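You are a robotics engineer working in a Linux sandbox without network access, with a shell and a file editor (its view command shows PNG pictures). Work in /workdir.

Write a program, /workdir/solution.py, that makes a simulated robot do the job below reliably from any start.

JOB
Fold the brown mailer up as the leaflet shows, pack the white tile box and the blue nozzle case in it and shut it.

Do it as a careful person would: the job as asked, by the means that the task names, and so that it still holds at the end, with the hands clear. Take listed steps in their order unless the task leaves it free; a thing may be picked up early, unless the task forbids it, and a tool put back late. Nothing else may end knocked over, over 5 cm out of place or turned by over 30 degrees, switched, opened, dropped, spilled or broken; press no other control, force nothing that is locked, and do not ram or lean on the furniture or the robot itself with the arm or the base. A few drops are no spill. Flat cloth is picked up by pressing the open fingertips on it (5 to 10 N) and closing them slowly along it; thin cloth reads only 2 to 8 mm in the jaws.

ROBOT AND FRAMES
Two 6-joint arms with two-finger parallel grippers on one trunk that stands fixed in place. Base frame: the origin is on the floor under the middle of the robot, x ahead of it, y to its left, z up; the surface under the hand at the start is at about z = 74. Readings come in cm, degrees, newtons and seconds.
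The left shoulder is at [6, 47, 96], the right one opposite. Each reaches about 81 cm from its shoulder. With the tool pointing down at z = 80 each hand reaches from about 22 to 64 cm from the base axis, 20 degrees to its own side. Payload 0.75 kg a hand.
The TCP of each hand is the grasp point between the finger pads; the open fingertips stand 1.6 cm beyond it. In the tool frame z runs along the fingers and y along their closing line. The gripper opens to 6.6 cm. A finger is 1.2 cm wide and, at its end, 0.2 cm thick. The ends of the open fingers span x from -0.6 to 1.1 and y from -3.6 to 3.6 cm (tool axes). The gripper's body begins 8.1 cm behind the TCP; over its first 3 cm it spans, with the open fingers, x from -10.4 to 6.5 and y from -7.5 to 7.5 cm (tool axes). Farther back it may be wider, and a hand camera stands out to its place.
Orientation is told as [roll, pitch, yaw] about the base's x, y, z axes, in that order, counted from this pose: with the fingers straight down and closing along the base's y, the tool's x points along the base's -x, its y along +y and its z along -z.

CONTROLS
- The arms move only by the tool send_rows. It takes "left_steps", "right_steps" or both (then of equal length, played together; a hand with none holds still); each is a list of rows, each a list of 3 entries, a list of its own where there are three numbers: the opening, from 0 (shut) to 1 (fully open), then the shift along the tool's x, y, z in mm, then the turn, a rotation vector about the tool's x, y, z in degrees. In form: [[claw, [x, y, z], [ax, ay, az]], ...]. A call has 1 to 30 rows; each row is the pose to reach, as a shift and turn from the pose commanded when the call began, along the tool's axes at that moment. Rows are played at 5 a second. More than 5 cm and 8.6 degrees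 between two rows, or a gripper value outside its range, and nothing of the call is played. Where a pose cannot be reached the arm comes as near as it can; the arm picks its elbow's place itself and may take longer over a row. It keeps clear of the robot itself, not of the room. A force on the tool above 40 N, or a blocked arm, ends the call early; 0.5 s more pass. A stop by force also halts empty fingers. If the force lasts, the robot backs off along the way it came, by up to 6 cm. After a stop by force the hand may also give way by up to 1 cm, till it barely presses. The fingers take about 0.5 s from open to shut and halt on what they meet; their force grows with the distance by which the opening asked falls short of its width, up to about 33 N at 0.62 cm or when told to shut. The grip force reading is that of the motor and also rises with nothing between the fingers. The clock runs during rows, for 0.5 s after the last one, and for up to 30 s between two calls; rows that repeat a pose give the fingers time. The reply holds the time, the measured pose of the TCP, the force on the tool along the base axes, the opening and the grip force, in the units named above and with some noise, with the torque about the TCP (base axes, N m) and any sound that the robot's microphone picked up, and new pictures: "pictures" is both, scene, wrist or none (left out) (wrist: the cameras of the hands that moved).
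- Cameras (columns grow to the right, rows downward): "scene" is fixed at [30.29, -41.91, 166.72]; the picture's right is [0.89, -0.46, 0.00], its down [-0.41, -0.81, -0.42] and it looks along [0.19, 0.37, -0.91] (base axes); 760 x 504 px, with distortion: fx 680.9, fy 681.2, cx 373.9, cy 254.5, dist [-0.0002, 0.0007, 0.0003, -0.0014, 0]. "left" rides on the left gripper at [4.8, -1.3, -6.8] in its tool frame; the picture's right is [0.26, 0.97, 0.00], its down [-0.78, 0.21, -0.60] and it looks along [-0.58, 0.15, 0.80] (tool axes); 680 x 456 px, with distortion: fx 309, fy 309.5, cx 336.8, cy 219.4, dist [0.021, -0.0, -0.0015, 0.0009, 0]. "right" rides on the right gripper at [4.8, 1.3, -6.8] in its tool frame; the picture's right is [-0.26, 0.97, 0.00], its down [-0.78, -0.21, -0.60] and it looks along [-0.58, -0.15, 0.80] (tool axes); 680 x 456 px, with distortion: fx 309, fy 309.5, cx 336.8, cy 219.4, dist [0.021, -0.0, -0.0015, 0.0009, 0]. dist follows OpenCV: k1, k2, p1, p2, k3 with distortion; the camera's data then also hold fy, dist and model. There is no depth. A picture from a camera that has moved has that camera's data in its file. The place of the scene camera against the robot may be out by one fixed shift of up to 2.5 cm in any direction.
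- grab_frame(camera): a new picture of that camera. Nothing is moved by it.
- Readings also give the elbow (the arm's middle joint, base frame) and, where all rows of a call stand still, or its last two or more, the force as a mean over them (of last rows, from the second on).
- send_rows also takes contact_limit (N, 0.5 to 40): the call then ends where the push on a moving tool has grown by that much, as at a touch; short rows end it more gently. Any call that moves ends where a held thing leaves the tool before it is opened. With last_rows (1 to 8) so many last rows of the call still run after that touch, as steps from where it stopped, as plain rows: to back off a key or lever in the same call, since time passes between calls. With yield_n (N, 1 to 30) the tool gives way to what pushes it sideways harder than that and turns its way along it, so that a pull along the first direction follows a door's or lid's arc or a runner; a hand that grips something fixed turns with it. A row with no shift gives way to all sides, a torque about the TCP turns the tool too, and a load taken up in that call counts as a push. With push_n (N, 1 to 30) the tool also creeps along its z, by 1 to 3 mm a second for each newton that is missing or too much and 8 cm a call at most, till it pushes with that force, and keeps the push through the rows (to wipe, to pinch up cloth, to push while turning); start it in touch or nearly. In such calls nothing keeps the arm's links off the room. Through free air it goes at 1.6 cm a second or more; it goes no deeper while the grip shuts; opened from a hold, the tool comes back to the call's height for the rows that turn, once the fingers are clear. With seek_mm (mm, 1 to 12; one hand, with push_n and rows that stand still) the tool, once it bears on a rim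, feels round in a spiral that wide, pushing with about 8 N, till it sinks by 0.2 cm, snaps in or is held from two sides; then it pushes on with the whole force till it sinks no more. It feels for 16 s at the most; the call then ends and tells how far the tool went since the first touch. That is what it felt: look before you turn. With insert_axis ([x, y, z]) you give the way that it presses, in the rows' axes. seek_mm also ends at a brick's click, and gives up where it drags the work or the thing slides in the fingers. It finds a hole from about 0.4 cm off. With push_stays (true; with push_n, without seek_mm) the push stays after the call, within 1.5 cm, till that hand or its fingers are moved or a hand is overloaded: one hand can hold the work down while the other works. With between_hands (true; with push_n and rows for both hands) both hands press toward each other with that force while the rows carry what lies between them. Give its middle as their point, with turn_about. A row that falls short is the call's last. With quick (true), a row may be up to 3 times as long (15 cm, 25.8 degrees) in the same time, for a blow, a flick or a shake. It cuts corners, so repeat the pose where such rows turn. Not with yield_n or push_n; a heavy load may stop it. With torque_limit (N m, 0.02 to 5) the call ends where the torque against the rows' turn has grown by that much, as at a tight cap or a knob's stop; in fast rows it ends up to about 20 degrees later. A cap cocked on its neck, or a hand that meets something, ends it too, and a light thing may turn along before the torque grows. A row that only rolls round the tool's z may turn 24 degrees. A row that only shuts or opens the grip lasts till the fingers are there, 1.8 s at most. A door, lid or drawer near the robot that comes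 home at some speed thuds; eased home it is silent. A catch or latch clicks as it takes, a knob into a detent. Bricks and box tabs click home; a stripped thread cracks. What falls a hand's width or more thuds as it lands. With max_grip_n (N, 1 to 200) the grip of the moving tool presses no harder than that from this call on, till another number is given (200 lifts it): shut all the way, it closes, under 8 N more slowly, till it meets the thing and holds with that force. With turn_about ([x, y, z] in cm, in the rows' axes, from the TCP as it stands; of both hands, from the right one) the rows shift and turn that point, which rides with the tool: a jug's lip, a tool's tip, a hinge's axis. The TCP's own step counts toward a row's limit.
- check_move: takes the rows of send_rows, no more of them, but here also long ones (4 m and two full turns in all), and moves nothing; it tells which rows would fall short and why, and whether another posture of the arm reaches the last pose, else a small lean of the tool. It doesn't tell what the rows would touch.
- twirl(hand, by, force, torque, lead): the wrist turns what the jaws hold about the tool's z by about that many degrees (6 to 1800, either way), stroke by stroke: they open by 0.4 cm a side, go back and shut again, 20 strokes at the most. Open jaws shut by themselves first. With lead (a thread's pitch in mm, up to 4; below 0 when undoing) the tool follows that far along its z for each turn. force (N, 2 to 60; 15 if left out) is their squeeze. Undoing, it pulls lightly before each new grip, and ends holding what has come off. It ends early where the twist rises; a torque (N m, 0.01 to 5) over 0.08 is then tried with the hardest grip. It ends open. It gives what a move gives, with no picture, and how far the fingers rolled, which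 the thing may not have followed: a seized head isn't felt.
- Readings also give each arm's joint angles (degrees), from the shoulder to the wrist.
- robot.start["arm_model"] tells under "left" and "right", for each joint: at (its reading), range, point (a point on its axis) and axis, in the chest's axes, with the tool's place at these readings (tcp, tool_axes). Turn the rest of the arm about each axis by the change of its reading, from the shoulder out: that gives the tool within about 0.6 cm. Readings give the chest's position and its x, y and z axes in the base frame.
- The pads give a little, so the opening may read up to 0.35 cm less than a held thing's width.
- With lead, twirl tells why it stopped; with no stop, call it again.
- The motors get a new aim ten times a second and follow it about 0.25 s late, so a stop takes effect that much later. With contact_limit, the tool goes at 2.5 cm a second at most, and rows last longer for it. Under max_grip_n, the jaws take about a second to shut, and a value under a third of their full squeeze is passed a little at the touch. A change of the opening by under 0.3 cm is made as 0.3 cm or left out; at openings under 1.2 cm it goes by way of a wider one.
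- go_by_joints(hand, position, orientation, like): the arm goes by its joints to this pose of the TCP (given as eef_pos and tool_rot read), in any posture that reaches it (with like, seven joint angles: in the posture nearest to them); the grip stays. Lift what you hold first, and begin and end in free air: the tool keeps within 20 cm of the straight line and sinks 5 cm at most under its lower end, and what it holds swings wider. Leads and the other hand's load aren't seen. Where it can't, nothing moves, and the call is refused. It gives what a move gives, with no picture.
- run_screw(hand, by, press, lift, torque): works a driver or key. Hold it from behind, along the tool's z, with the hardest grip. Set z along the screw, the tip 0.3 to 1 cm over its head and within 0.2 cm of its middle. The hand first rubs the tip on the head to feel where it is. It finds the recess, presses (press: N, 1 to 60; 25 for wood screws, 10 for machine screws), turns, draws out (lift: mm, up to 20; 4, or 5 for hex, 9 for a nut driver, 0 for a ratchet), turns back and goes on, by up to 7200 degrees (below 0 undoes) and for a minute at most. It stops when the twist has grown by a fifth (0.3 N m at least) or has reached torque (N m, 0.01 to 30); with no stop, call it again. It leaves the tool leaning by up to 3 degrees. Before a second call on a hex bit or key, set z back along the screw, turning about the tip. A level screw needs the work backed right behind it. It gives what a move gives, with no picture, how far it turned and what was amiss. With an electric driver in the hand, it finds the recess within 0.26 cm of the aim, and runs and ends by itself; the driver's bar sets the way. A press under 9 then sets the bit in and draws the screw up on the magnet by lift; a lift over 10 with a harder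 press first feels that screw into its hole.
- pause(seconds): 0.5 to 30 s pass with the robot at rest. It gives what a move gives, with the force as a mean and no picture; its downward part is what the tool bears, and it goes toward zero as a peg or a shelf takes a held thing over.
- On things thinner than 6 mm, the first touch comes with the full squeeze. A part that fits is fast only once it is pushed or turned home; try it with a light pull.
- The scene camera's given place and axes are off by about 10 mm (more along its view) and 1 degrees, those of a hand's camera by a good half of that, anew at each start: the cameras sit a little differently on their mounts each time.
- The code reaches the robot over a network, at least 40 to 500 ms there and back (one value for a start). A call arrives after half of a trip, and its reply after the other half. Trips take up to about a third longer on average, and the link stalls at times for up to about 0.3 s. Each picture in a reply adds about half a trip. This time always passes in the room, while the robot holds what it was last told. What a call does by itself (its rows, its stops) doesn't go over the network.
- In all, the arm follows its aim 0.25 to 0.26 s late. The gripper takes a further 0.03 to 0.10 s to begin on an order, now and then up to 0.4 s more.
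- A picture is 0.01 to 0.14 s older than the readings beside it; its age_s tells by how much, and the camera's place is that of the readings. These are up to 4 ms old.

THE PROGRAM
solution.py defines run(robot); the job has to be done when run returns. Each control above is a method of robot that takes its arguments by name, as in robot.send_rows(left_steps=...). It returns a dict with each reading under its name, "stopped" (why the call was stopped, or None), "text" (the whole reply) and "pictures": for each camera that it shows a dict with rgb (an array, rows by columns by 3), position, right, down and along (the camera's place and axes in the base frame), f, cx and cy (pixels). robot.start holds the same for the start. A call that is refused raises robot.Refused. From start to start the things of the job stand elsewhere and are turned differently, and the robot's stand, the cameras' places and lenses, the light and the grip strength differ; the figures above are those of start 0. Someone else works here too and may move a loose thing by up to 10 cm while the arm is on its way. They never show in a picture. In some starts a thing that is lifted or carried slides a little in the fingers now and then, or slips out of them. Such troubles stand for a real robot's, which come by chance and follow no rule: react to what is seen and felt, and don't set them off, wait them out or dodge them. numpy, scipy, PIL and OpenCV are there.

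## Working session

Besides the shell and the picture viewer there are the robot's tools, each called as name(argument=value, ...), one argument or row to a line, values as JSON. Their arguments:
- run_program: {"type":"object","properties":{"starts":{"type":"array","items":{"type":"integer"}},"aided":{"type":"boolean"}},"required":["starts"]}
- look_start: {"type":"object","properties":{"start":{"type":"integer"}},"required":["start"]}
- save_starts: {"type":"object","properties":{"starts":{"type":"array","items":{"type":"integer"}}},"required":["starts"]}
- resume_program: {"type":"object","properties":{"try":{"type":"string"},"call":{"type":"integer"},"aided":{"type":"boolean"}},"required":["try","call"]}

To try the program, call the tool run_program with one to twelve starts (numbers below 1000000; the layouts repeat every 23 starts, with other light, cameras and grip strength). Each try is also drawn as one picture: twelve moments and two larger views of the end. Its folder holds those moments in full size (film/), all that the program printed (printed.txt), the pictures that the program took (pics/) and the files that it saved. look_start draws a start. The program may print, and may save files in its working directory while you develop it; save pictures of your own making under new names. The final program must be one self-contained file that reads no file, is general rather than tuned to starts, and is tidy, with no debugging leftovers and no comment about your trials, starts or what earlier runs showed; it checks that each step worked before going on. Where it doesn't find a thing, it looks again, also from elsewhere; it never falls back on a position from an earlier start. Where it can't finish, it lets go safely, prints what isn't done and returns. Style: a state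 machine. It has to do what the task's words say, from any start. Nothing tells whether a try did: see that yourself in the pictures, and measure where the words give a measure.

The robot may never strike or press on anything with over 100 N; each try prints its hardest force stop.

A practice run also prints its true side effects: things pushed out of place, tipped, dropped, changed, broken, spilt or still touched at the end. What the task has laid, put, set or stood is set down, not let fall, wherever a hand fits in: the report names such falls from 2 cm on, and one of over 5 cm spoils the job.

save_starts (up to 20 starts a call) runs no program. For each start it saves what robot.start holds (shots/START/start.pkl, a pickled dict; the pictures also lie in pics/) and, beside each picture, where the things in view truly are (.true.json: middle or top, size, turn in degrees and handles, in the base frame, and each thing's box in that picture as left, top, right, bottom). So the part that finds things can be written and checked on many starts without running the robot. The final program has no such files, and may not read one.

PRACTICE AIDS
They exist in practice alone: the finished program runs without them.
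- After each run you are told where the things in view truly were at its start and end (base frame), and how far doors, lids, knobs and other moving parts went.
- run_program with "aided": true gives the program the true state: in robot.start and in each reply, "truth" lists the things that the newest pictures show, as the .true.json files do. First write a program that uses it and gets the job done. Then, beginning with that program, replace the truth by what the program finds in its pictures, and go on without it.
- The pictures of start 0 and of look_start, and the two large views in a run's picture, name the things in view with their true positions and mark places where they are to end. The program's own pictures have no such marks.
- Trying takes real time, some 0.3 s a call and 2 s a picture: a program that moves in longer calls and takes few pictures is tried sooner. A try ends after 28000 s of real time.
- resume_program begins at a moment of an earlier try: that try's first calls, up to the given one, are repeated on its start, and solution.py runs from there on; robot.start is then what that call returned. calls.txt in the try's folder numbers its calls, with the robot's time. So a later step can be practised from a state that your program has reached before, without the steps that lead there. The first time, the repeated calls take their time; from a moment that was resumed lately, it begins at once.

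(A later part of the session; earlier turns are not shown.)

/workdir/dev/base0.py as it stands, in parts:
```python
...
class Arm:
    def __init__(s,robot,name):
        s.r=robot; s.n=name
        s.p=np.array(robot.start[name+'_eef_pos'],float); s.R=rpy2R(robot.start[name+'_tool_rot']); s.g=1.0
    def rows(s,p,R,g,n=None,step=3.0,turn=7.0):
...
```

View /tmp/a.png

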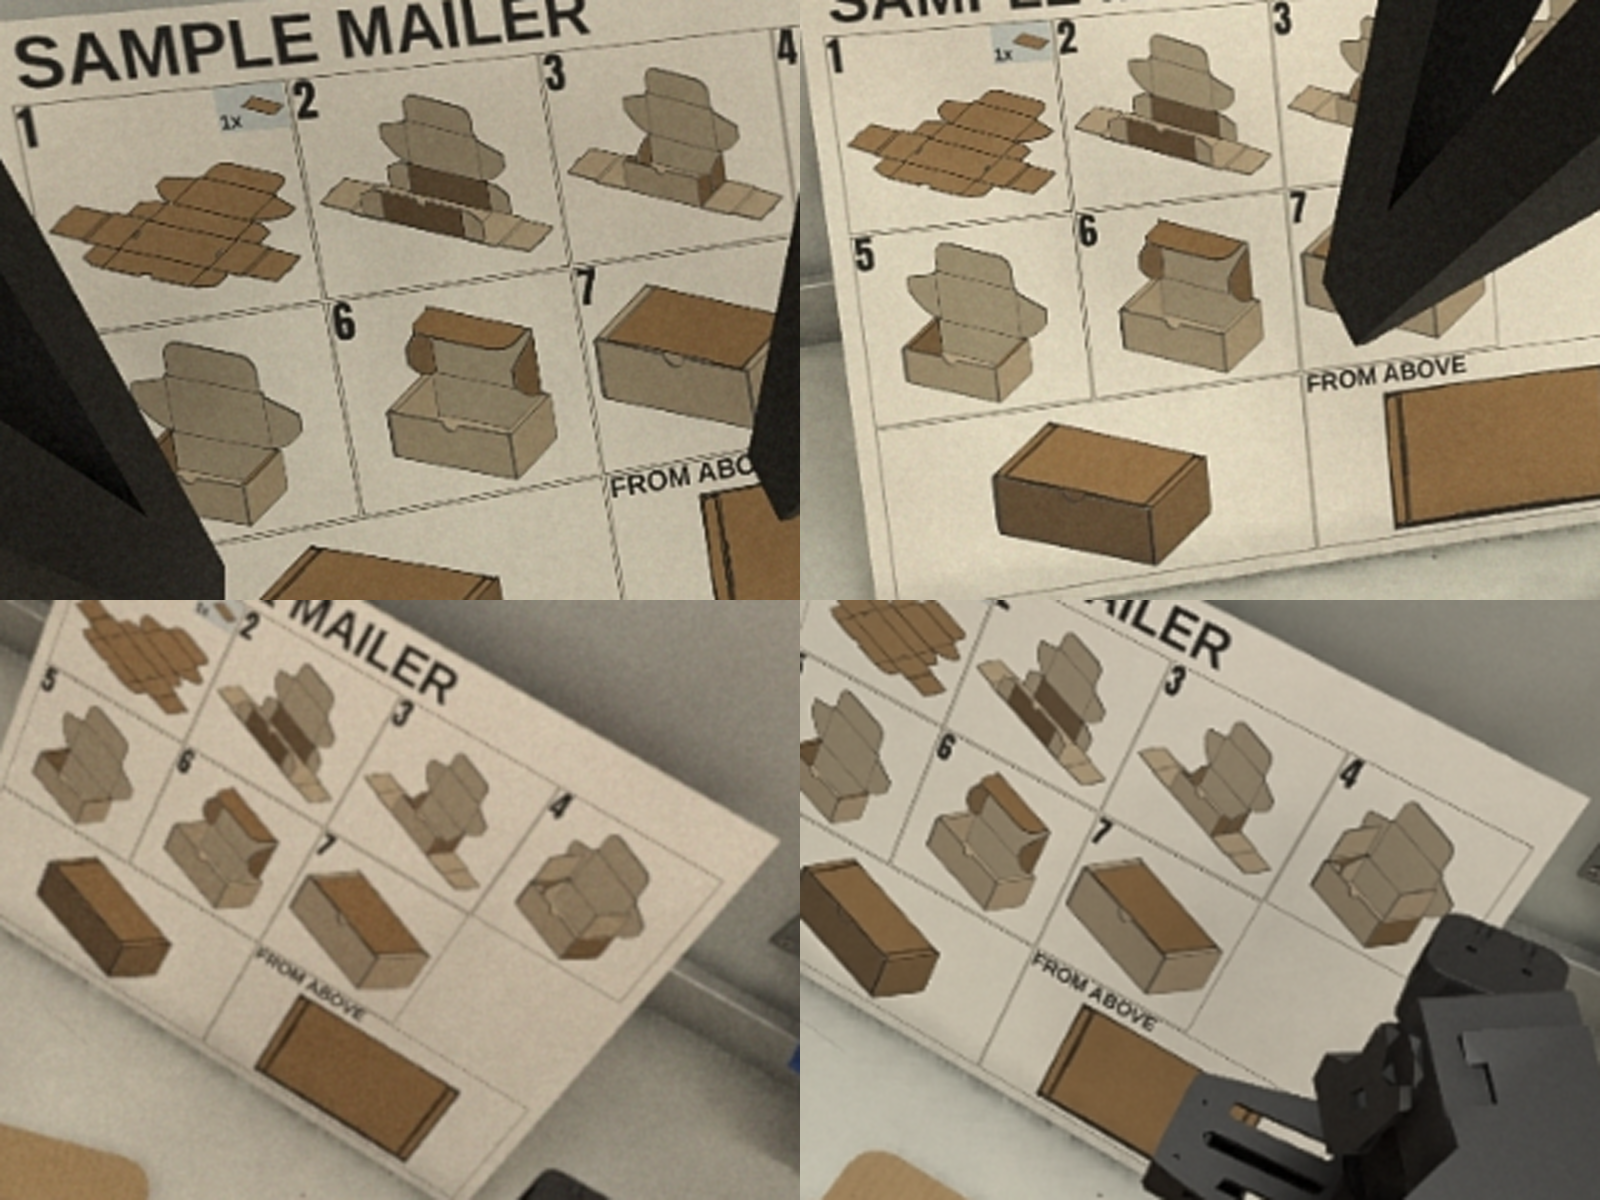

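```bash
cd /workdir; cat > dev/dims.py <<'EOF'
import json, numpy as np, collections
acc=collections.defaultdict(list)
for s in range(23):
    th={}
    for c in ['scene','left','right']:
        for t in json.load(open(f'shots/{s}/pics/000_{c}.true.json'))['things']:
            th[t['name']]=t
    m=th['brown mailer']; c=np.array(m['centre'][:2])
    a=np.radians(m['yaw']+90)
    # refine yaw from far parts
    num=0;den=0
    for n,t in th.items():
        if n.startswith('brown mailer ') and 'centre' in t and any(k in n for k in ['inner','outer','top','front wall','back wall','tuck']) or n=='brown mailer lid':
            d=np.array(t['centre'][:2])-c; ang=np.arctan2(d[1],d[0])-a; e=(ang+np.pi/4)%(np.pi/2)-np.pi/4
            num+=e*d@d; den+=d@d
    a+=num/den
    Rm=np.array([[np.cos(a),np.sin(a)],[-np.sin(a),np.cos(a)]])
    for n,t in th.items():
        if n.startswith('brown mailer '):
            for k in ['centre','pivot','top']:
                if k in t: acc[n,k].append(Rm@(np.array(t[k][:2])-c))
            if 'handles' in t: acc[n,'handle'].append(Rm@(np.array(t['handles'][0][:2])-c))
    if 'leaflet' in th: print(th['leaflet'])
for k in sorted(acc): print(k, len(acc[k]), np.mean(acc[k],0).round(2), np.std(acc[k],0).round(2))
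EOF
python3 dev/dims.py
```

```text
{'name': 'leaflet', 'centre': [66.5, -33.0, 87.3], 'size': [42.0, 19.3, 26.5], 'yaw': -129.0, 'tilt': 0, 'foot_top_z': [74.0, 100.5], 'box': [183, 205, 528, 459]}
('brown mailer back wall', 'centre') 17 [7.72 0.01] [0.04 0.04]
('brown mailer back wall', 'pivot') 17 [4.64 0.01] [0.04 0.03]
('brown mailer front wall', 'centre') 18 [-7.65  0.  ] [0.04 0.04]
('brown mailer front wall', 'pivot') 18 [-4.64  0.01] [0.05 0.04]
('brown mailer inside', 'top') 23 [0.4 0. ] [0.03 0.03]
('brown mailer left back ear', 'centre') 20 [7.55 9.99] [0.04 0.04]
('brown mailer left back ear', 'handle') 20 [ 7.18 11.44] [0.04 0.03]
('brown mailer left back ear', 'pivot') 20 [7.78 7.98] [0.04 0.03]
('brown mailer left front ear', 'centre') 18 [-7.54 10.02] [0.04 0.04]
('brown mailer left front ear', 'handle') 18 [-7.17 11.44] [0.04 0.03]
('brown mailer left front ear', 'pivot') 18 [-7.77  7.99] [0.03 0.04]
('brown mailer left inner wall', 'centre') 20 [ 0.   18.09] [0.04 0.03]
('brown mailer left inner wall', 'handle') 20 [2.000e-02 2.032e+01] [0.04 0.04]
('brown mailer left inner wall', 'pivot') 20 [1.00e-02 1.51e+01] [0.03 0.03]
('brown mailer left lid wing', 'centre') 12 [15.18  9.4 ] [0.03 0.04]
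('brown mailer left lid wing', 'handle') 12 [16.03 11.6 ] [0.03 0.03]
('brown mailer left lid wing', 'pivot') 12 [15.08  7.19] [0.04 0.03]
('brown mailer left outer wall', 'centre') 23 [1.00e-02 1.14e+01] [0.04 0.03]
('brown mailer left outer wall', 'pivot') 23 [0.01 8.33] [0.05 0.04]
('brown mailer left wall top', 'centre') 22 [1.000e-02 1.478e+01] [0.04 0.04]
('brown mailer left wall top', 'pivot') 22 [ 0.   14.43] [0.04 0.04]
('brown mailer lid', 'centre') 7 [ 1.525e+01 -1.000e-02] [0.04 0.05]
('brown mailer lid', 'pivot') 7 [10.75 -0.  ] [0.04 0.03]
('brown mailer right back ear', 'centre') 22 [  7.55 -10.01] [0.04 0.04]
('brown mailer right back ear', 'handle') 22 [  7.19 -11.45] [0.04 0.03]
('brown mailer right back ear', 'pivot') 22 [ 7.78 -8.  ] [0.04 0.04]
('brown mailer right front ear', 'centre') 15 [ -7.55 -10.01] [0.04 0.03]
('brown mailer right front ear', 'handle') 15 [ -7.16 -11.45] [0.05 0.05]
('brown mailer right front ear', 'pivot') 15 [-7.77 -7.99] [0.04 0.03]
('brown mailer right inner wall', 'centre') 20 [ 1.000e-02 -1.808e+01] [0.04 0.04]
('brown mailer right inner wall', 'handle') 20 [ -0.   -20.32] [0.06 0.03]
('brown mailer right inner wall', 'pivot') 20 [-1.000e-02 -1.511e+01] [0.05 0.03]
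('brown mailer right lid wing', 'centre') 16 [15.2  -9.42] [0.03 0.03]
('brown mailer right lid wing', 'handle') 16 [ 16.04 -11.61] [0.05 0.04]
('brown mailer right lid wing', 'pivot') 16 [15.09 -7.21] [0.04 0.04]
('brown mailer right outer wall', 'centre') 20 [ -0.   -11.41] [0.03 0.03]
('brown mailer right outer wall', 'pivot') 20 [ 0.   -8.33] [0.04 0.04]
('brown mailer right wall top', 'centre') 22 [ 1.000e-02 -1.479e+01] [0.04 0.04]
('brown mailer right wall top', 'pivot') 22 [  0.   -14.43] [0.04 0.04]
('brown mailer tuck flap', 'centre') 3 [2.242e+01 2.000e-02] [0.01 0.02]
('brown mailer tuck flap', 'handle') 3 [ 2.434e+01 -1.000e-02] [0.04 0.04]
('brown mailer tuck flap', 'pivot') 3 [ 1.97e+01 -1.00e-02] [0.02 0.03]
```

```bash
cd /workdir; cat > dev/rect.py <<'EOF'
import json, numpy as np, cv2, pickle,sys
def proj(c,P):
    d=P-np.array(c['position']); z=d@np.array(c['along']); x=d@np.array(c['right'])/z; y=d@np.array(c['down'])/z
    k1,k2,p1,p2,k3=c['dist']; r=x*x+y*y; q=1+k1*r+k2*r*r+k3*r**3
    return np.stack([c['f']*(x*q+2*p1*x*y+p2*(r+2*x*x))+c['cx'], c['fy']*(y*q+p1*(r+2*y*y)+2*p2*x*y)+c['cy']],-1)
def rect(im,c,cen,yaw,S=25):
    a=np.radians(yaw); X,Y=np.meshgrid(np.arange(28,-14,-1/S),np.arange(24,-24,-1/S),indexing='ij')
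    P=np.stack([cen[0]+np.cos(a)*X-np.sin(a)*Y,cen[1]+np.sin(a)*X+np.cos(a)*Y,X*0+74.25],-1)
    uv=proj(c,P).astype(np.float32)
    return cv2.remap(im,uv[...,0],uv[...,1],cv2.INTER_CUBIC)
if __name__=='__main__':
    c=json.load(open('shots/22/pics/000_scene.json')); im=cv2.imread('shots/22/pics/000_scene.png')
    r=rect(im,c,[39.4,-22.4],0)
    for k in range(-12,28,2):
        cv2.line(r,(0,(28-k)*25),(15,(28-k)*25),(0,0,255)); cv2.putText(r,str(k),(18,(28-k)*25+5),0,.5,(0,0,255))
    for k in range(-22,24,2):
        cv2.line(r,((24-k)*25,0),((24-k)*25,15),(0,0,255)); cv2.putText(r,str(k),((24-k)*25-8,30),0,.5,(0,0,255))
    cv2.imwrite('/tmp/a.png',r)
EOF
python3 dev/rect.py
```

```text
(no output)
```

View /tmp/a.png

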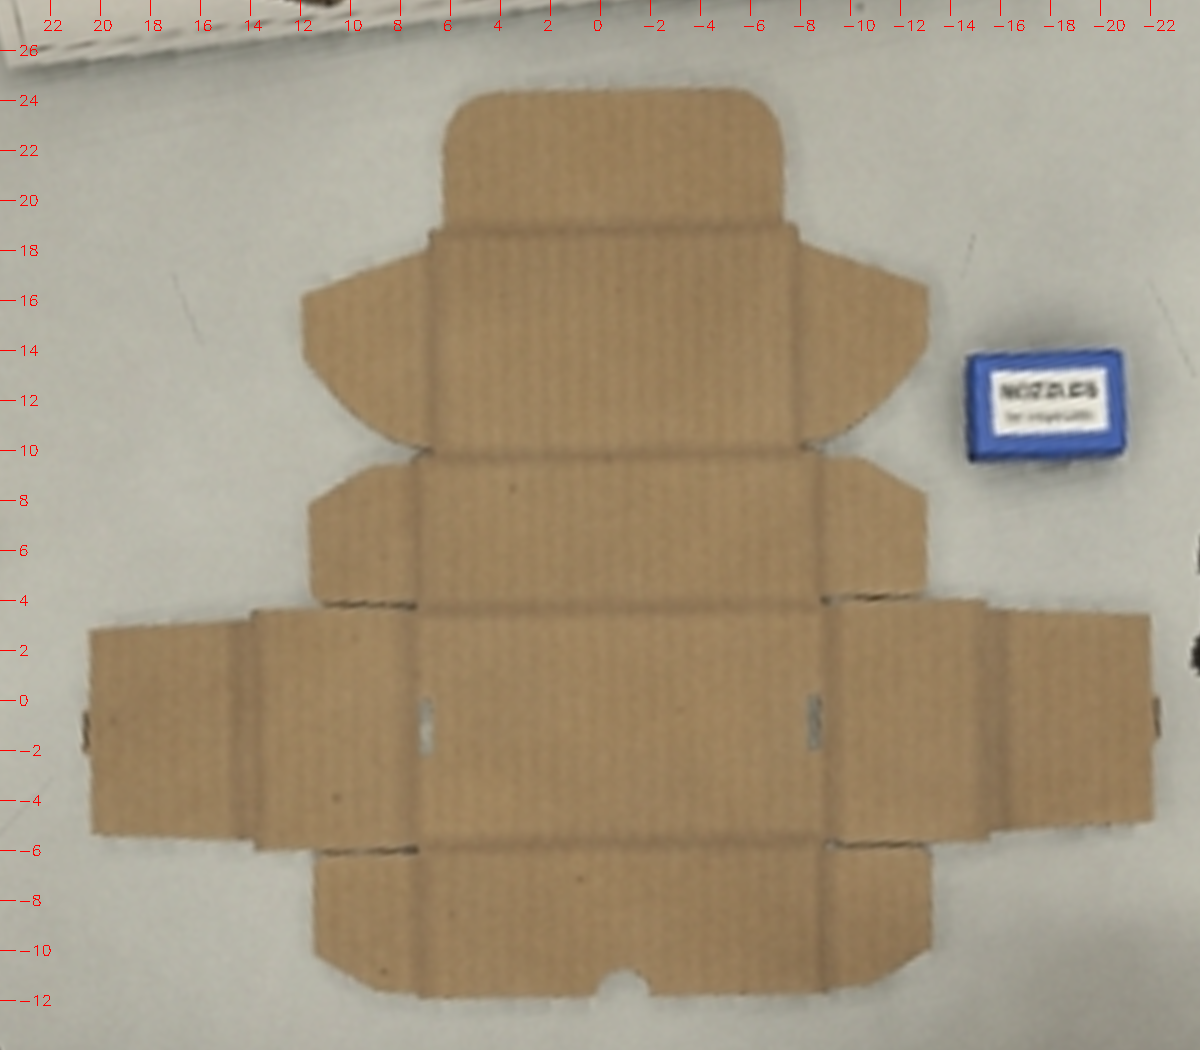

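```bash
cd /workdir; cat > dev/kin.py <<'EOF'
import numpy as np
from scipy.spatial.transform import Rotation as Rot
R0=np.diag([-1.,1,-1])
def rpy2R(r): return Rot.from_euler('xyz',r,degrees=True).as_matrix()@R0
def R2rpy(R): return Rot.from_matrix(R@R0).as_euler('xyz',degrees=True)
def rv(v): return Rot.from_rotvec(v,degrees=True).as_matrix()
def lg(R): return Rot.from_matrix(R).as_rotvec(degrees=True)
def unit(v): v=np.asarray(v,float); return v/np.linalg.norm(v)
J=[0,1,3,4,5,6]
def rod(a,t):
    K=np.array([[0,-a[2],a[1]],[a[2],0,-a[0]],[-a[1],a[0],0]]); return np.eye(3)+np.sin(t)*K+(1-np.cos(t))*K@K
class Chain:
    def __init__(s,m):
        s.at=np.array(m['at'])[J]; s.pt=np.array(m['point'])[J]+[0,0,96]; s.ax=np.array(m['axis'])[J]; s.ax/=np.linalg.norm(s.ax,axis=1)[:,None]
        s.rng=np.array(m['range'])[J]; s.tcp=np.array(m['tcp'])+[0,0,96]; s.R=Rot.from_matrix(np.array(m['tool_axes']).T).as_matrix()
    def fk(s,q,full=False):
        R=np.eye(3); t=np.zeros(3); pts=[];axs=[]
        for i in range(6):
            pts.append(R@s.pt[i]+t); axs.append(R@s.ax[i])
            Q=rod(s.ax[i],np.radians(q[i]-s.at[i])); t=t+R@(s.pt[i]-Q@s.pt[i]); R=R@Q
        if full: return R@s.tcp+t,R@s.R,np.array(pts),np.array(axs)
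        return R@s.tcp+t,R@s.R
    def jac(s,q):
        p,R,pts,axs=s.fk(q,True)
        return p,R,np.vstack([np.cross(axs,p-pts).T*np.pi/180,axs.T])
    def ik(s,p,R,q0,n=60):
        q=np.array(q0,float)
        for _ in range(n):
            pp,RR,Jm=s.jac(q); e=np.r_[p-pp,lg(R@RR.T)]; W=np.array([1,1,1,.3,.3,.3])
            if np.abs(e).max()<.01: break
            A=Jm*W[:,None]; dq=np.linalg.solve(A.T@A+1e-4*np.eye(6),A.T@(e*W)); dq*=min(1,15/np.abs(dq).max())
            q=np.clip(q+dq,s.rng[:,0],s.rng[:,1])
        pp,RR=s.fk(q)
        return q,np.linalg.norm(p-pp),np.linalg.norm(lg(R@RR.T))
EOF
cat > dev/bot.py <<'EOF'
import numpy as np, pickle, sys
from kin import *
np.set_printoptions(precision=2,suppress=True,linewidth=160)
class Bot:
    def __init__(s,robot,cmd=None):
        s.r=robot; s.last=robot.start; s.log=[]
        s.cmd={h:[np.array(robot.start[h+'_eef_pos'],float),rpy2R(robot.start[h+'_tool_rot']),1.0] for h in('left','right')}
        if cmd: s.cmd=cmd
        s.note(robot.start)
    def note(s,r):
        s.last=r; s.log.append({'r':r,'cmd':{h:list(v) for h,v in s.cmd.items()}}); return r
    def save(s): pickle.dump(s.log,open('log.pkl','wb'))
    def pose(s,h): return np.array(s.last[h+'_eef_pos']),rpy2R(s.last[h+'_tool_rot'])
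    def dense(s,h,way,step,turn):
        p,R,g=s.cmd[h]; out=[]
        for w in way:
            p2,R2=np.array(w[0],float),w[1]; g2=w[2] if len(w)>2 else g
            v=lg(R.T@R2); n=int(max(1,np.ceil(np.linalg.norm(p2-p)/step),np.ceil(np.linalg.norm(v)/turn)))
            out+=[(p+(p2-p)*(i+1)/n,R@rv(v*(i+1)/n),g2) for i in range(n)]
            p,R,g=p2,R2,g2
        return out
    def move(s,step=3.5,turn=7.5,hold=0,pictures=None,left=None,right=None,**k):
        P={h:s.dense(h,w,step,turn) for h,w in(('left',left),('right',right)) if w}
        n=max(len(v) for v in P.values())+hold
        for v in P.values(): v+=[v[-1]]*(n-len(v))
        for i in range(0,n,30):
            a={}
            for h,v in P.items():
                p,R,g=s.cmd[h]
                a[h+'_steps']=[[float(g2),(10*R.T@(p2-p)).tolist(),lg(R.T@R2).tolist()] for p2,R2,g2 in v[i:i+30]]
                s.cmd[h]=list(v[i:i+30][-1])
            if pictures and i+30>=n: a['pictures']=pictures
            r=s.note(s.r.send_rows(**a,**k))
            ex=[l for l in r['text'].split('\n') if not l.startswith(('time','left_','right_','chest','left joints','right joints'))]
            if r['stopped'] or ex: print('  !!',r['stopped'],ex)
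            if r['stopped']: break
        return r
    def truth(s):
        return {t['name'].replace('brown mailer ',''):t for t in s.last.get('truth',[])}
    def box(s):
        t=s.truth()['brown mailer']; return np.array([*t['centre'][:2],74.0]),rv([0,0,t['yaw']+90])
    def angles(s):
        T=s.truth(); m=T.get('brown mailer')
        sh=lambda n:''.join(w[0] for w in n.split()).upper()
        return (f"box{m['centre']} {m['yaw']} t{m['tilt']} " if m else '')+' '.join(f"{sh(n)}={t['now']:.0f}" for n,t in T.items() if 'now' in t and abs(t['now'])>0.5)
    def show(s,tag='',hands=('left','right')):
        o=f"{tag} t={s.last.get('time')}"
        for h in hands:
            p,R=s.pose(h); o+=f" | {h[0]} d{p-s.cmd[h][0]} F{s.last[h+'_contact_force']}"
        print(o,'|',s.angles())
def tool(z,x):
    z=unit(z); x=np.array(x,float); x=unit(x-z*(x@z)); return np.stack([x,np.cross(z,x),z],1)
EOF
cat > solution.py <<'EOF'
import sys; sys.path.insert(0,'/workdir/dev')
from bot import *
def run(robot):
    b=Bot(robot); c,M=b.box()
    rng=np.random.default_rng(1)
    ch={h:Chain(robot.start['arm_model'][h]) for h in('left','right')}
    park={'left':[30,38,102],'right':[30,-38,102]}
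    b.move(left=[(park['left'],R0)],right=[(park['right'],R0)],pictures='scene')
    for h,sg in(('left',1),('right',-1)):
        q=np.array(b.last[h+'_joint angles'])[J]; n=0
        while n<14:
            yaw=rng.uniform(-130,50)*sg; tilt=rng.uniform(0,45); az=rng.uniform(-150,10)*sg
            R=rv(tilt*np.array([np.sin(np.radians(az)),-np.cos(np.radians(az)),0]))@rpy2R([0,0,yaw])
            al=R@np.array([-.35,0,.93])
            if al[2]>-0.5: continue
            tgt=c+M@np.array([rng.uniform(0,5),rng.uniform(-5,5),0])
            cam=tgt-al*rng.uniform(20,27); p=cam-R@np.array([4.8,0,-6.8])
            if p[2]<80 or p[0]<26 : continue
            q2,e1,e2=ch[h].ik(p,R,q)
            if e1>.05 or e2>.1 or np.abs(q2-q).max()>100 or q2[2]<20 or q2[4]<15: continue
            q=q2; n+=1
            b.move(**{h:[(p,R,1.0)]},hold=2,pictures='wrist'); b.show(str(R2rpy(R)),[h]); print('     ',q,np.array(b.last[h+'_joint angles'])[J]-q)
        b.move(**{h:[(p+[0,0,8],R),(park[h],R0)]})
    b.save()
EOF
```

```text
(no output)
```

run_program(
  starts=[11,6],
  aided=true,
)

```text
start 11: the program ran to its end; ended at 90 s after 31 calls; force stops 0; side effects: none; picture: runs/004_start11/film.png
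truly, at the start (base frame, cm): brown mailer middle [32.0, 5.1, 74.1], turned -94.0 degrees; white tile box middle [40.5, 28.8, 74.8], turned -66.0 degrees; brown mailer inside top [32.4, 5.1, 74.3], turned -94.0 degrees; blue nozzle case middle [42.2, -24.0, 74.9], turned -121.0 degrees; brown mailer right inner wall middle [30.8, -13.0, 74.1], turned to -0.0 degrees (shut 90.0, open 0.0); brown mailer right wall top middle [31.0, -9.7, 74.1], turned to -0.0 degrees (shut 90.0, open 0.0); brown mailer left inner wall middle [33.2, 23.1, 74.1], turned to -0.0 degrees (shut 90.0, open 0.0); brown mailer right outer wall middle [31.2, -6.3, 74.1], turned to -0.0 degrees (shut 90.0, open 0.0); brown mailer right back ear middle [38.9, -5.4, 74.1], turned to 0.0 degrees (shut 90.0, open 0.0); brown mailer left wall top middle [33.0, 19.8, 74.1], turned to -0.0 degrees (shut 90.0, open 0.0); brown mailer left back ear middle [40.2, 14.6, 74.1], turned to 0.0 degrees (shut 90.0, open 0.0); brown mailer left outer wall middle [32.8, 16.5, 74.1], turned to -0.0 degrees (shut 90.0, open 0.0); brown mailer right front ear middle [23.8, -4.4, 74.1], turned to -0.0 degrees (shut 90.0, open 0.0); brown mailer left lid wing middle [47.8, 13.5, 74.1], turned to 0.0 degrees (shut 90.0, open 0.0); brown mailer right lid wing middle [46.5, -5.3, 74.1], turned to 0.0 degrees (shut 90.0, open 0.0); brown mailer back wall middle [39.7, 4.6, 74.1], turned to -0.0 degrees (shut 90.0, open 0.0)
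truly, at the end (base frame, cm): brown mailer middle [32.0, 5.1, 74.1], turned -94.0 degrees; white tile box middle [40.5, 28.8, 74.8], turned -66.0 degrees; brown mailer inside top [32.4, 5.1, 74.3], turned -94.0 degrees; blue nozzle case middle [42.2, -24.0, 74.9], turned -121.0 degrees; brown mailer left inner wall middle [33.2, 23.1, 74.1], turned to -0.0 degrees (shut 90.0, open 0.0); brown mailer left wall top middle [33.0, 19.8, 74.1], turned to -0.0 degrees (shut 90.0, open 0.0); brown mailer left outer wall middle [32.8, 16.5, 74.1], turned to -0.0 degrees (shut 90.0, open 0.0); brown mailer left front ear middle [25.1, 15.6, 74.1], turned to -0.0 degrees (shut 90.0, open 0.0); brown mailer right inner wall middle [30.8, -13.0, 74.1], turned to -0.0 degrees (shut 90.0, open 0.0); brown mailer left back ear middle [40.2, 14.6, 74.1], turned to 0.0 degrees (shut 90.0, open 0.0); brown mailer right wall top middle [31.0, -9.7, 74.1], turned to -0.0 degrees (shut 90.0, open 0.0); brown mailer left lid wing middle [47.8, 13.5, 74.1], turned to 0.0 degrees (shut 90.0, open 0.0); brown mailer right outer wall middle [31.2, -6.3, 74.1], turned to -0.0 degrees (shut 90.0, open 0.0); brown mailer front wall middle [24.3, 5.6, 74.1], turned to 0.0 degrees (shut 90.0, open 0.0); brown mailer right back ear middle [38.9, -5.4, 74.1], turned to 0.0 degrees (shut 90.0, open 0.0); brown mailer right front ear middle [23.8, -4.4, 74.1], turned to -0.0 degrees (shut 90.0, open 0.0)
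truly, parts that move: brown mailer right inner wall turns from 90 (shut) to 0 (open) degrees: -0 at the start, -0 to -0 on the way, -0 at the end; brown mailer right wall top turns from 90 (shut) to 0 (open) degrees: -0 at the start, -0 to -0 on the way, -0 at the end; brown mailer left inner wall turns from 90 (shut) to 0 (open) degrees: -0 at the start, -0 to -0 on the way, -0 at the end; brown mailer right outer wall turns from 90 (shut) to 0 (open) degrees: -0 at the start, -0 to -0 on the way, -0 at the end; brown mailer right back ear turns from 90 (shut) to 0 (open) degrees: 0 at the start, 0 to 0 on the way, 0 at the end; brown mailer left wall top turns from 90 (shut) to 0 (open) degrees: -0 at the start, -0 to -0 on the way, -0 at the end; brown mailer left back ear turns from 90 (shut) to 0 (open) degrees: 0 at the start, 0 to 0 on the way, 0 at the end; brown mailer left outer wall turns from 90 (shut) to 0 (open) degrees: -0 at the start, -0 to -0 on the way, -0 at the end
17.23 10.17 -3.14] t=52.9 | r d[0.11 0.02 0.49] F[-1.9, -2.7, 4.1] | box[32.0, 5.1, 74.1] -94.0 t0 
      [48.64 33.19 79.55 21.16 61.23 43.98] [-0.04 -0.59  0.05 -0.26 -0.23  0.42]
[33.91 -5.02 63.18] t=56.4 | r d[-0.09  0.11  0.13] F[-14.2, -11.8, 0.7] | box[32.0, 5.1, 74.1] -94.0 t0 
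      [ 40.54  51.84  52.25  32.92  86.7  -29.37] [ 0.16 -0.24  0.05 -0.02 -0.1   0.37]
[ -7.35  -6.82 107.47] t=59.5 | r d[-0.03  0.01 -1.02] F[10.0, 18.5, -1.7] | box[32.0, 5.1, 74.1] -94.0 t0 
      [ 60.41  39.44  63.37  -0.1   67.21 -46.63] [ 0.09  1.56 -0.97 -0.1   0.69  0.03]
[ -8.32  -1.19 123.99] t=61.7 | r d[-0.13  0.16 -0.75] F[10.9, 15.3, -1.9] | box[32.0, 5.1, 74.1] -94.0 t0 
      [ 56.64  29.84  74.82  -2.33  67.24 -66.55] [ 0.26  1.26 -0.82 -0.17  0.56  0.55]
[ 10.06 -20.75 100.37] t=64.3 | r d[ 0.14 -0.09  0.25] F[-1.6, -1.7, 3.0] | box[32.0, 5.1, 74.1] -94.0 t0 
      [ 44.71  42.84  68.22  24.66  67.68 -66.79] [-0.21 -0.24 -0.02 -0.06  0.22 -0.11]
[ -0.33  -7.86 121.75] t=66.7 | r d[ 0.09 -0.09  0.29] F[-10.6, -13.2, -2.3] | box[32.0, 5.1, 74.1] -94.0 t0 
      [ 52.08  42.74  52.93   7.29  81.36 -70.6 ] [-0.18 -0.24 -0.03  0.21  0.14 -0.  ]
[  7.34 -14.5  107.81] t=68.8 | r d[0.3  0.07 0.64] F[1.7, 1.5, 4.0] | box[32.0, 5.1, 74.1] -94.0 t0 
      [ 47.99  44.37  60.76  16.76  74.67 -65.23] [ 0.01 -0.27 -0.86 -0.56  0.43  0.13]
[-3.2  -3.02 78.19] t=71.3 | r d[-0.04 -0.12  0.22] F[-8.4, -16.1, -0.8] | box[32.0, 5.1, 74.1] -94.0 t0 
      [ 61.57  49.43  50.56  -2.28  76.26 -16.1 ] [ 0.03 -0.73  0.94 -0.12 -0.56 -0.3 ]
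[29.62 -8.97 50.32] t=74.0 | r d[ 0.13 -0.13 -0.89] F[8.7, 6.6, -5.8] | box[32.0, 5.1, 74.1] -94.0 t0 
      [ 41.79  35.17  86.43  36.02  59.93 -29.88] [-0.19  1.23 -0.43 -0.12 -0.03 -0.02]
[ -5.05 -17.99  91.84] t=77.0 | r d[-0.13 -0.1  -0.99] F[8.0, 11.0, -4.3] | box[32.0, 5.1, 74.1] -94.0 t0 
      [ 53.71  31.97  87.49  10.04  43.65 -43.62] [ 0.09  1.33 -0.59 -0.24  0.65  0.62]
[ -3.26 -17.1  106.7 ] t=79.1 | r d[-0.04  0.15  0.23] F[-9.5, -10.1, 0.4] | box[32.0, 5.1, 74.1] -94.0 t0 
      [ 50.83  37.64  75.93  14.92  54.87 -62.8 ] [ 0.17 -0.04 -0.33 -0.32  0.23  0.4 ]
[28.85 12.38 12.54] t=83.5 | r d[ 0.02  0.11 -0.72] F[12.0, 9.8, -2.1] | box[32.0, 5.1, 74.1] -94.0 t0 
      [43.18 24.02 92.61 35.11 62.73 17.46] [ 0.02  1.38 -0.71 -0.01  0.47 -0.06]
[42.2  -6.53 11.25] t=85.8 | r d[0.16 0.41 0.7 ] F[1.3, 0.8, 4.6] | box[32.0, 5.1, 74.1] -94.0 t0 
      [ 41.04  25.27 113.9   72.21  34.66 -32.81] [ 0.16 -0.37 -0.7  -0.21  0.44  0.51]

start 6: the program ran to its end; ended at 76 s after 31 calls; force stops 0; side effects: none; picture: runs/004_start6/film.png
truly, at the start (base frame, cm): brown mailer middle [34.1, -6.0, 74.1], turned -106.0 degrees; white tile box middle [38.6, 28.7, 74.8], turned -97.0 degrees; brown mailer inside top [34.5, -6.1, 74.3], turned -106.0 degrees; blue nozzle case middle [29.2, -31.3, 74.9], turned -117.0 degrees; brown mailer left inner wall middle [39.0, 11.4, 74.1], turned to -0.0 degrees (shut 90.0, open 0.0); brown mailer left wall top middle [38.1, 8.2, 74.1], turned to -0.0 degrees (shut 90.0, open 0.0); brown mailer left outer wall middle [37.2, 5.0, 74.1], turned to -0.0 degrees (shut 90.0, open 0.0); brown mailer left back ear middle [44.0, 1.6, 74.1], turned to 0.0 degrees (shut 90.0, open 0.0); brown mailer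 left front ear middle [29.5, 5.7, 74.1], turned to -0.0 degrees (shut 90.0, open 0.0); brown mailer left lid wing middle [51.2, -1.1, 74.1], turned to 0.0 degrees (shut 90.0, open 0.0); brown mailer right back ear middle [38.6, -17.7, 74.1], turned to 0.0 degrees (shut 90.0, open 0.0); brown mailer right wall top middle [30.0, -20.2, 74.1], turned to -0.0 degrees (shut 90.0, open 0.0); brown mailer right inner wall middle [29.2, -23.4, 74.1], turned to -0.0 degrees (shut 90.0, open 0.0); brown mailer back wall middle [41.5, -8.1, 74.1], turned to -0.0 degrees (shut 90.0, open 0.0); brown mailer right outer wall middle [31.0, -17.0, 74.1], turned to -0.0 degrees (shut 90.0, open 0.0); brown mailer front wall middle [26.7, -3.9, 74.1], turned to 0.0 degrees (shut 90.0, open 0.0)
truly, at the end (base frame, cm): brown mailer middle [34.1, -6.0, 74.1], turned -106.0 degrees; white tile box middle [38.6, 28.7, 74.8], turned -97.0 degrees; brown mailer inside top [34.5, -6.1, 74.3], turned -106.0 degrees; blue nozzle case middle [29.2, -31.3, 74.9], turned -117.0 degrees; brown mailer back wall middle [41.5, -8.1, 74.1], turned to -0.0 degrees (shut 90.0, open 0.0); brown mailer front wall middle [26.7, -3.9, 74.1], turned to 0.0 degrees (shut 90.0, open 0.0); brown mailer right outer wall middle [31.0, -17.0, 74.1], turned to -0.0 degrees (shut 90.0, open 0.0); brown mailer right back ear middle [38.6, -17.7, 74.1], turned to 0.0 degrees (shut 90.0, open 0.0); brown mailer left back ear middle [44.0, 1.6, 74.1], turned to 0.0 degrees (shut 90.0, open 0.0); brown mailer left outer wall middle [37.2, 5.0, 74.1], turned to -0.0 degrees (shut 90.0, open 0.0); brown mailer right front ear middle [24.1, -13.6, 74.1], turned to -0.0 degrees (shut 90.0, open 0.0); brown mailer lid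 middle [48.7, -10.1, 74.1], turned to -0.0 degrees (shut 90.0, open 0.0); brown mailer right wall top middle [30.0, -20.2, 74.1], turned to -0.0 degrees (shut 90.0, open 0.0); brown mailer left front ear middle [29.5, 5.7, 74.1], turned to -0.0 degrees (shut 90.0, open 0.0); brown mailer left wall top middle [38.1, 8.2, 74.1], turned to -0.0 degrees (shut 90.0, open 0.0); brown mailer right lid wing middle [46.1, -19.2, 74.1], turned to 0.0 degrees (shut 90.0, open 0.0)
truly, parts that move: brown mailer left inner wall turns from 90 (shut) to 0 (open) degrees: -0 at the start, -0 to -0 on the way, -0 at the end; brown mailer left wall top turns from 90 (shut) to 0 (open) degrees: -0 at the start, -0 to -0 on the way, -0 at the end; brown mailer left outer wall turns from 90 (shut) to 0 (open) degrees: -0 at the start, -0 to -0 on the way, -0 at the end; brown mailer left back ear turns from 90 (shut) to 0 (open) degrees: 0 at the start, 0 to 0 on the way, 0 at the end; brown mailer left front ear turns from 90 (shut) to 0 (open) degrees: -0 at the start, -0 to -0 on the way, -0 at the end; brown mailer left lid wing turns from 90 (shut) to 0 (open) degrees: 0 at the start, 0 to 0 on the way, 0 at the end; brown mailer right back ear turns from 90 (shut) to 0 (open) degrees: 0 at the start, 0 to 0 on the way, 0 at the end; brown mailer right wall top turns from 90 (shut) to 0 (open) degrees: -0 at the start, -0 to -0 on the way, -0 at the end
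14  32.21  76.09  -9.81  64.21 116.62] [-22.54 -11.41  24.31  26.11 -11.31 -64.02]
  !! None ['right hand out of reach, approached as far as the arm can: row 1 (row 1: the arm would meet the other arm; short by 0.8 cm and 5.0 degrees)']
[  1.23   2.5  -18.69] t=52.8 | r d[ -0.06 -10.35  -0.94] F[-10.4, -19.8, -2.8] | box[34.1, -6.0, 74.1] -106.0 t0 
      [52.86 39.04 65.41  2.9  75.21 70.81] [-12.46 -17.84  34.09  13.2  -21.51 -18.91]
[  6.23  27.36 -35.31] t=54.8 | r d[-0.64 -7.1  -1.12] F[0.8, 1.0, 3.3] | box[34.1, -6.0, 74.1] -106.0 t0 
      [39.48 32.96 85.38 30.94 66.09 62.35] [-11.28  -5.66  17.82  14.16  -3.59 -30.85]
[22.35 16.87 19.64] t=57.2 | r d[-0.93 -7.97 -1.67] F[-11.6, -4.5, 0.9] | box[34.1, -6.0, 74.1] -106.0 t0 
      [35.8  40.1  62.28 26.13 87.68 16.06] [-11.3   -9.2   23.72   9.87  -8.08 -26.76]
[28.85 12.38 12.54] t=59.0 | r d[-0.14 -7.85 -3.93] F[9.8, 2.1, -4.1] | box[34.1, -6.0, 74.1] -106.0 t0 
      [ 30.05  14.84 107.25  34.82  64.84   3.53] [-16.65   3.26  10.95  10.98   2.66 -33.43]
[42.2  -6.53 11.25] t=60.8 | r d[ 0.09 -6.1  -3.31] F[1.2, 1.3, 3.1] | box[34.1, -6.0, 74.1] -106.0 t0 
      [ 23.87  18.64 126.55  69.93  42.72 -47.28] [-16.47  11.76   1.75   6.17  16.48 -28.82]
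[ -8.67 -23.29  81.91] t=64.0 | r d[-0.39 -7.34 -3.13] F[7.5, 3.2, -4.7] | box[34.1, -6.0, 74.1] -106.0 t0 
      [ 45.94   8.09 123.79  14.76  24.85 -46.35] [-19.54  -0.09  16.21  64.44   2.95 -81.65]
[10.43 -4.23 17.96] t=66.8 | r d[-1.03 -8.26 -1.32] F[-6.2, -4.8, 0.1] | box[34.1, -6.0, 74.1] -106.0 t0 
      [48.61 22.48 92.8   8.26 56.07 26.13] [-13.41 -11.28  23.9   23.24 -13.17 -35.33]
  !! stopped in row 13 (right hand): the arm was blocked (hand on the other arm); the commanded pose is now the measured one ['right hand out of reach, approached as far as the arm can: row 12 (row 12: the arm would meet the other arm; short by 0.4 cm and 6.0 degrees)', 'stops so far: 1', 'stopped in row 13 (right hand): the arm was blocked (hand on the other arm); the commanded pose is now the measured one']
[ -0.08  -2.35 118.25] t=69.9 | r d[  3.14 -13.36   0.73] F[5.4, 2.7, -0.2] | box[34.1, -6.0, 74.1] -106.0 t0 
      [ 53.19  41.29  66.04   2.16  71.64 -65.76] [-19.19 -19.49  34.96  18.44 -22.34   3.46]
  !! None ['stops so far: 1']
[-0.75 -2.52 64.16] t=72.6 | r d[-1.   -8.34 -0.23] F[8.1, 6.3, -3.6] | box[34.1, -6.0, 74.1] -106.0 t0 
      [ 53.2   21.05 100.51  -0.32  55.87 -10.81] [-13.5  -14.65  24.89  19.72 -17.67   6.51]
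  !! None ['stops so far: 1']
```

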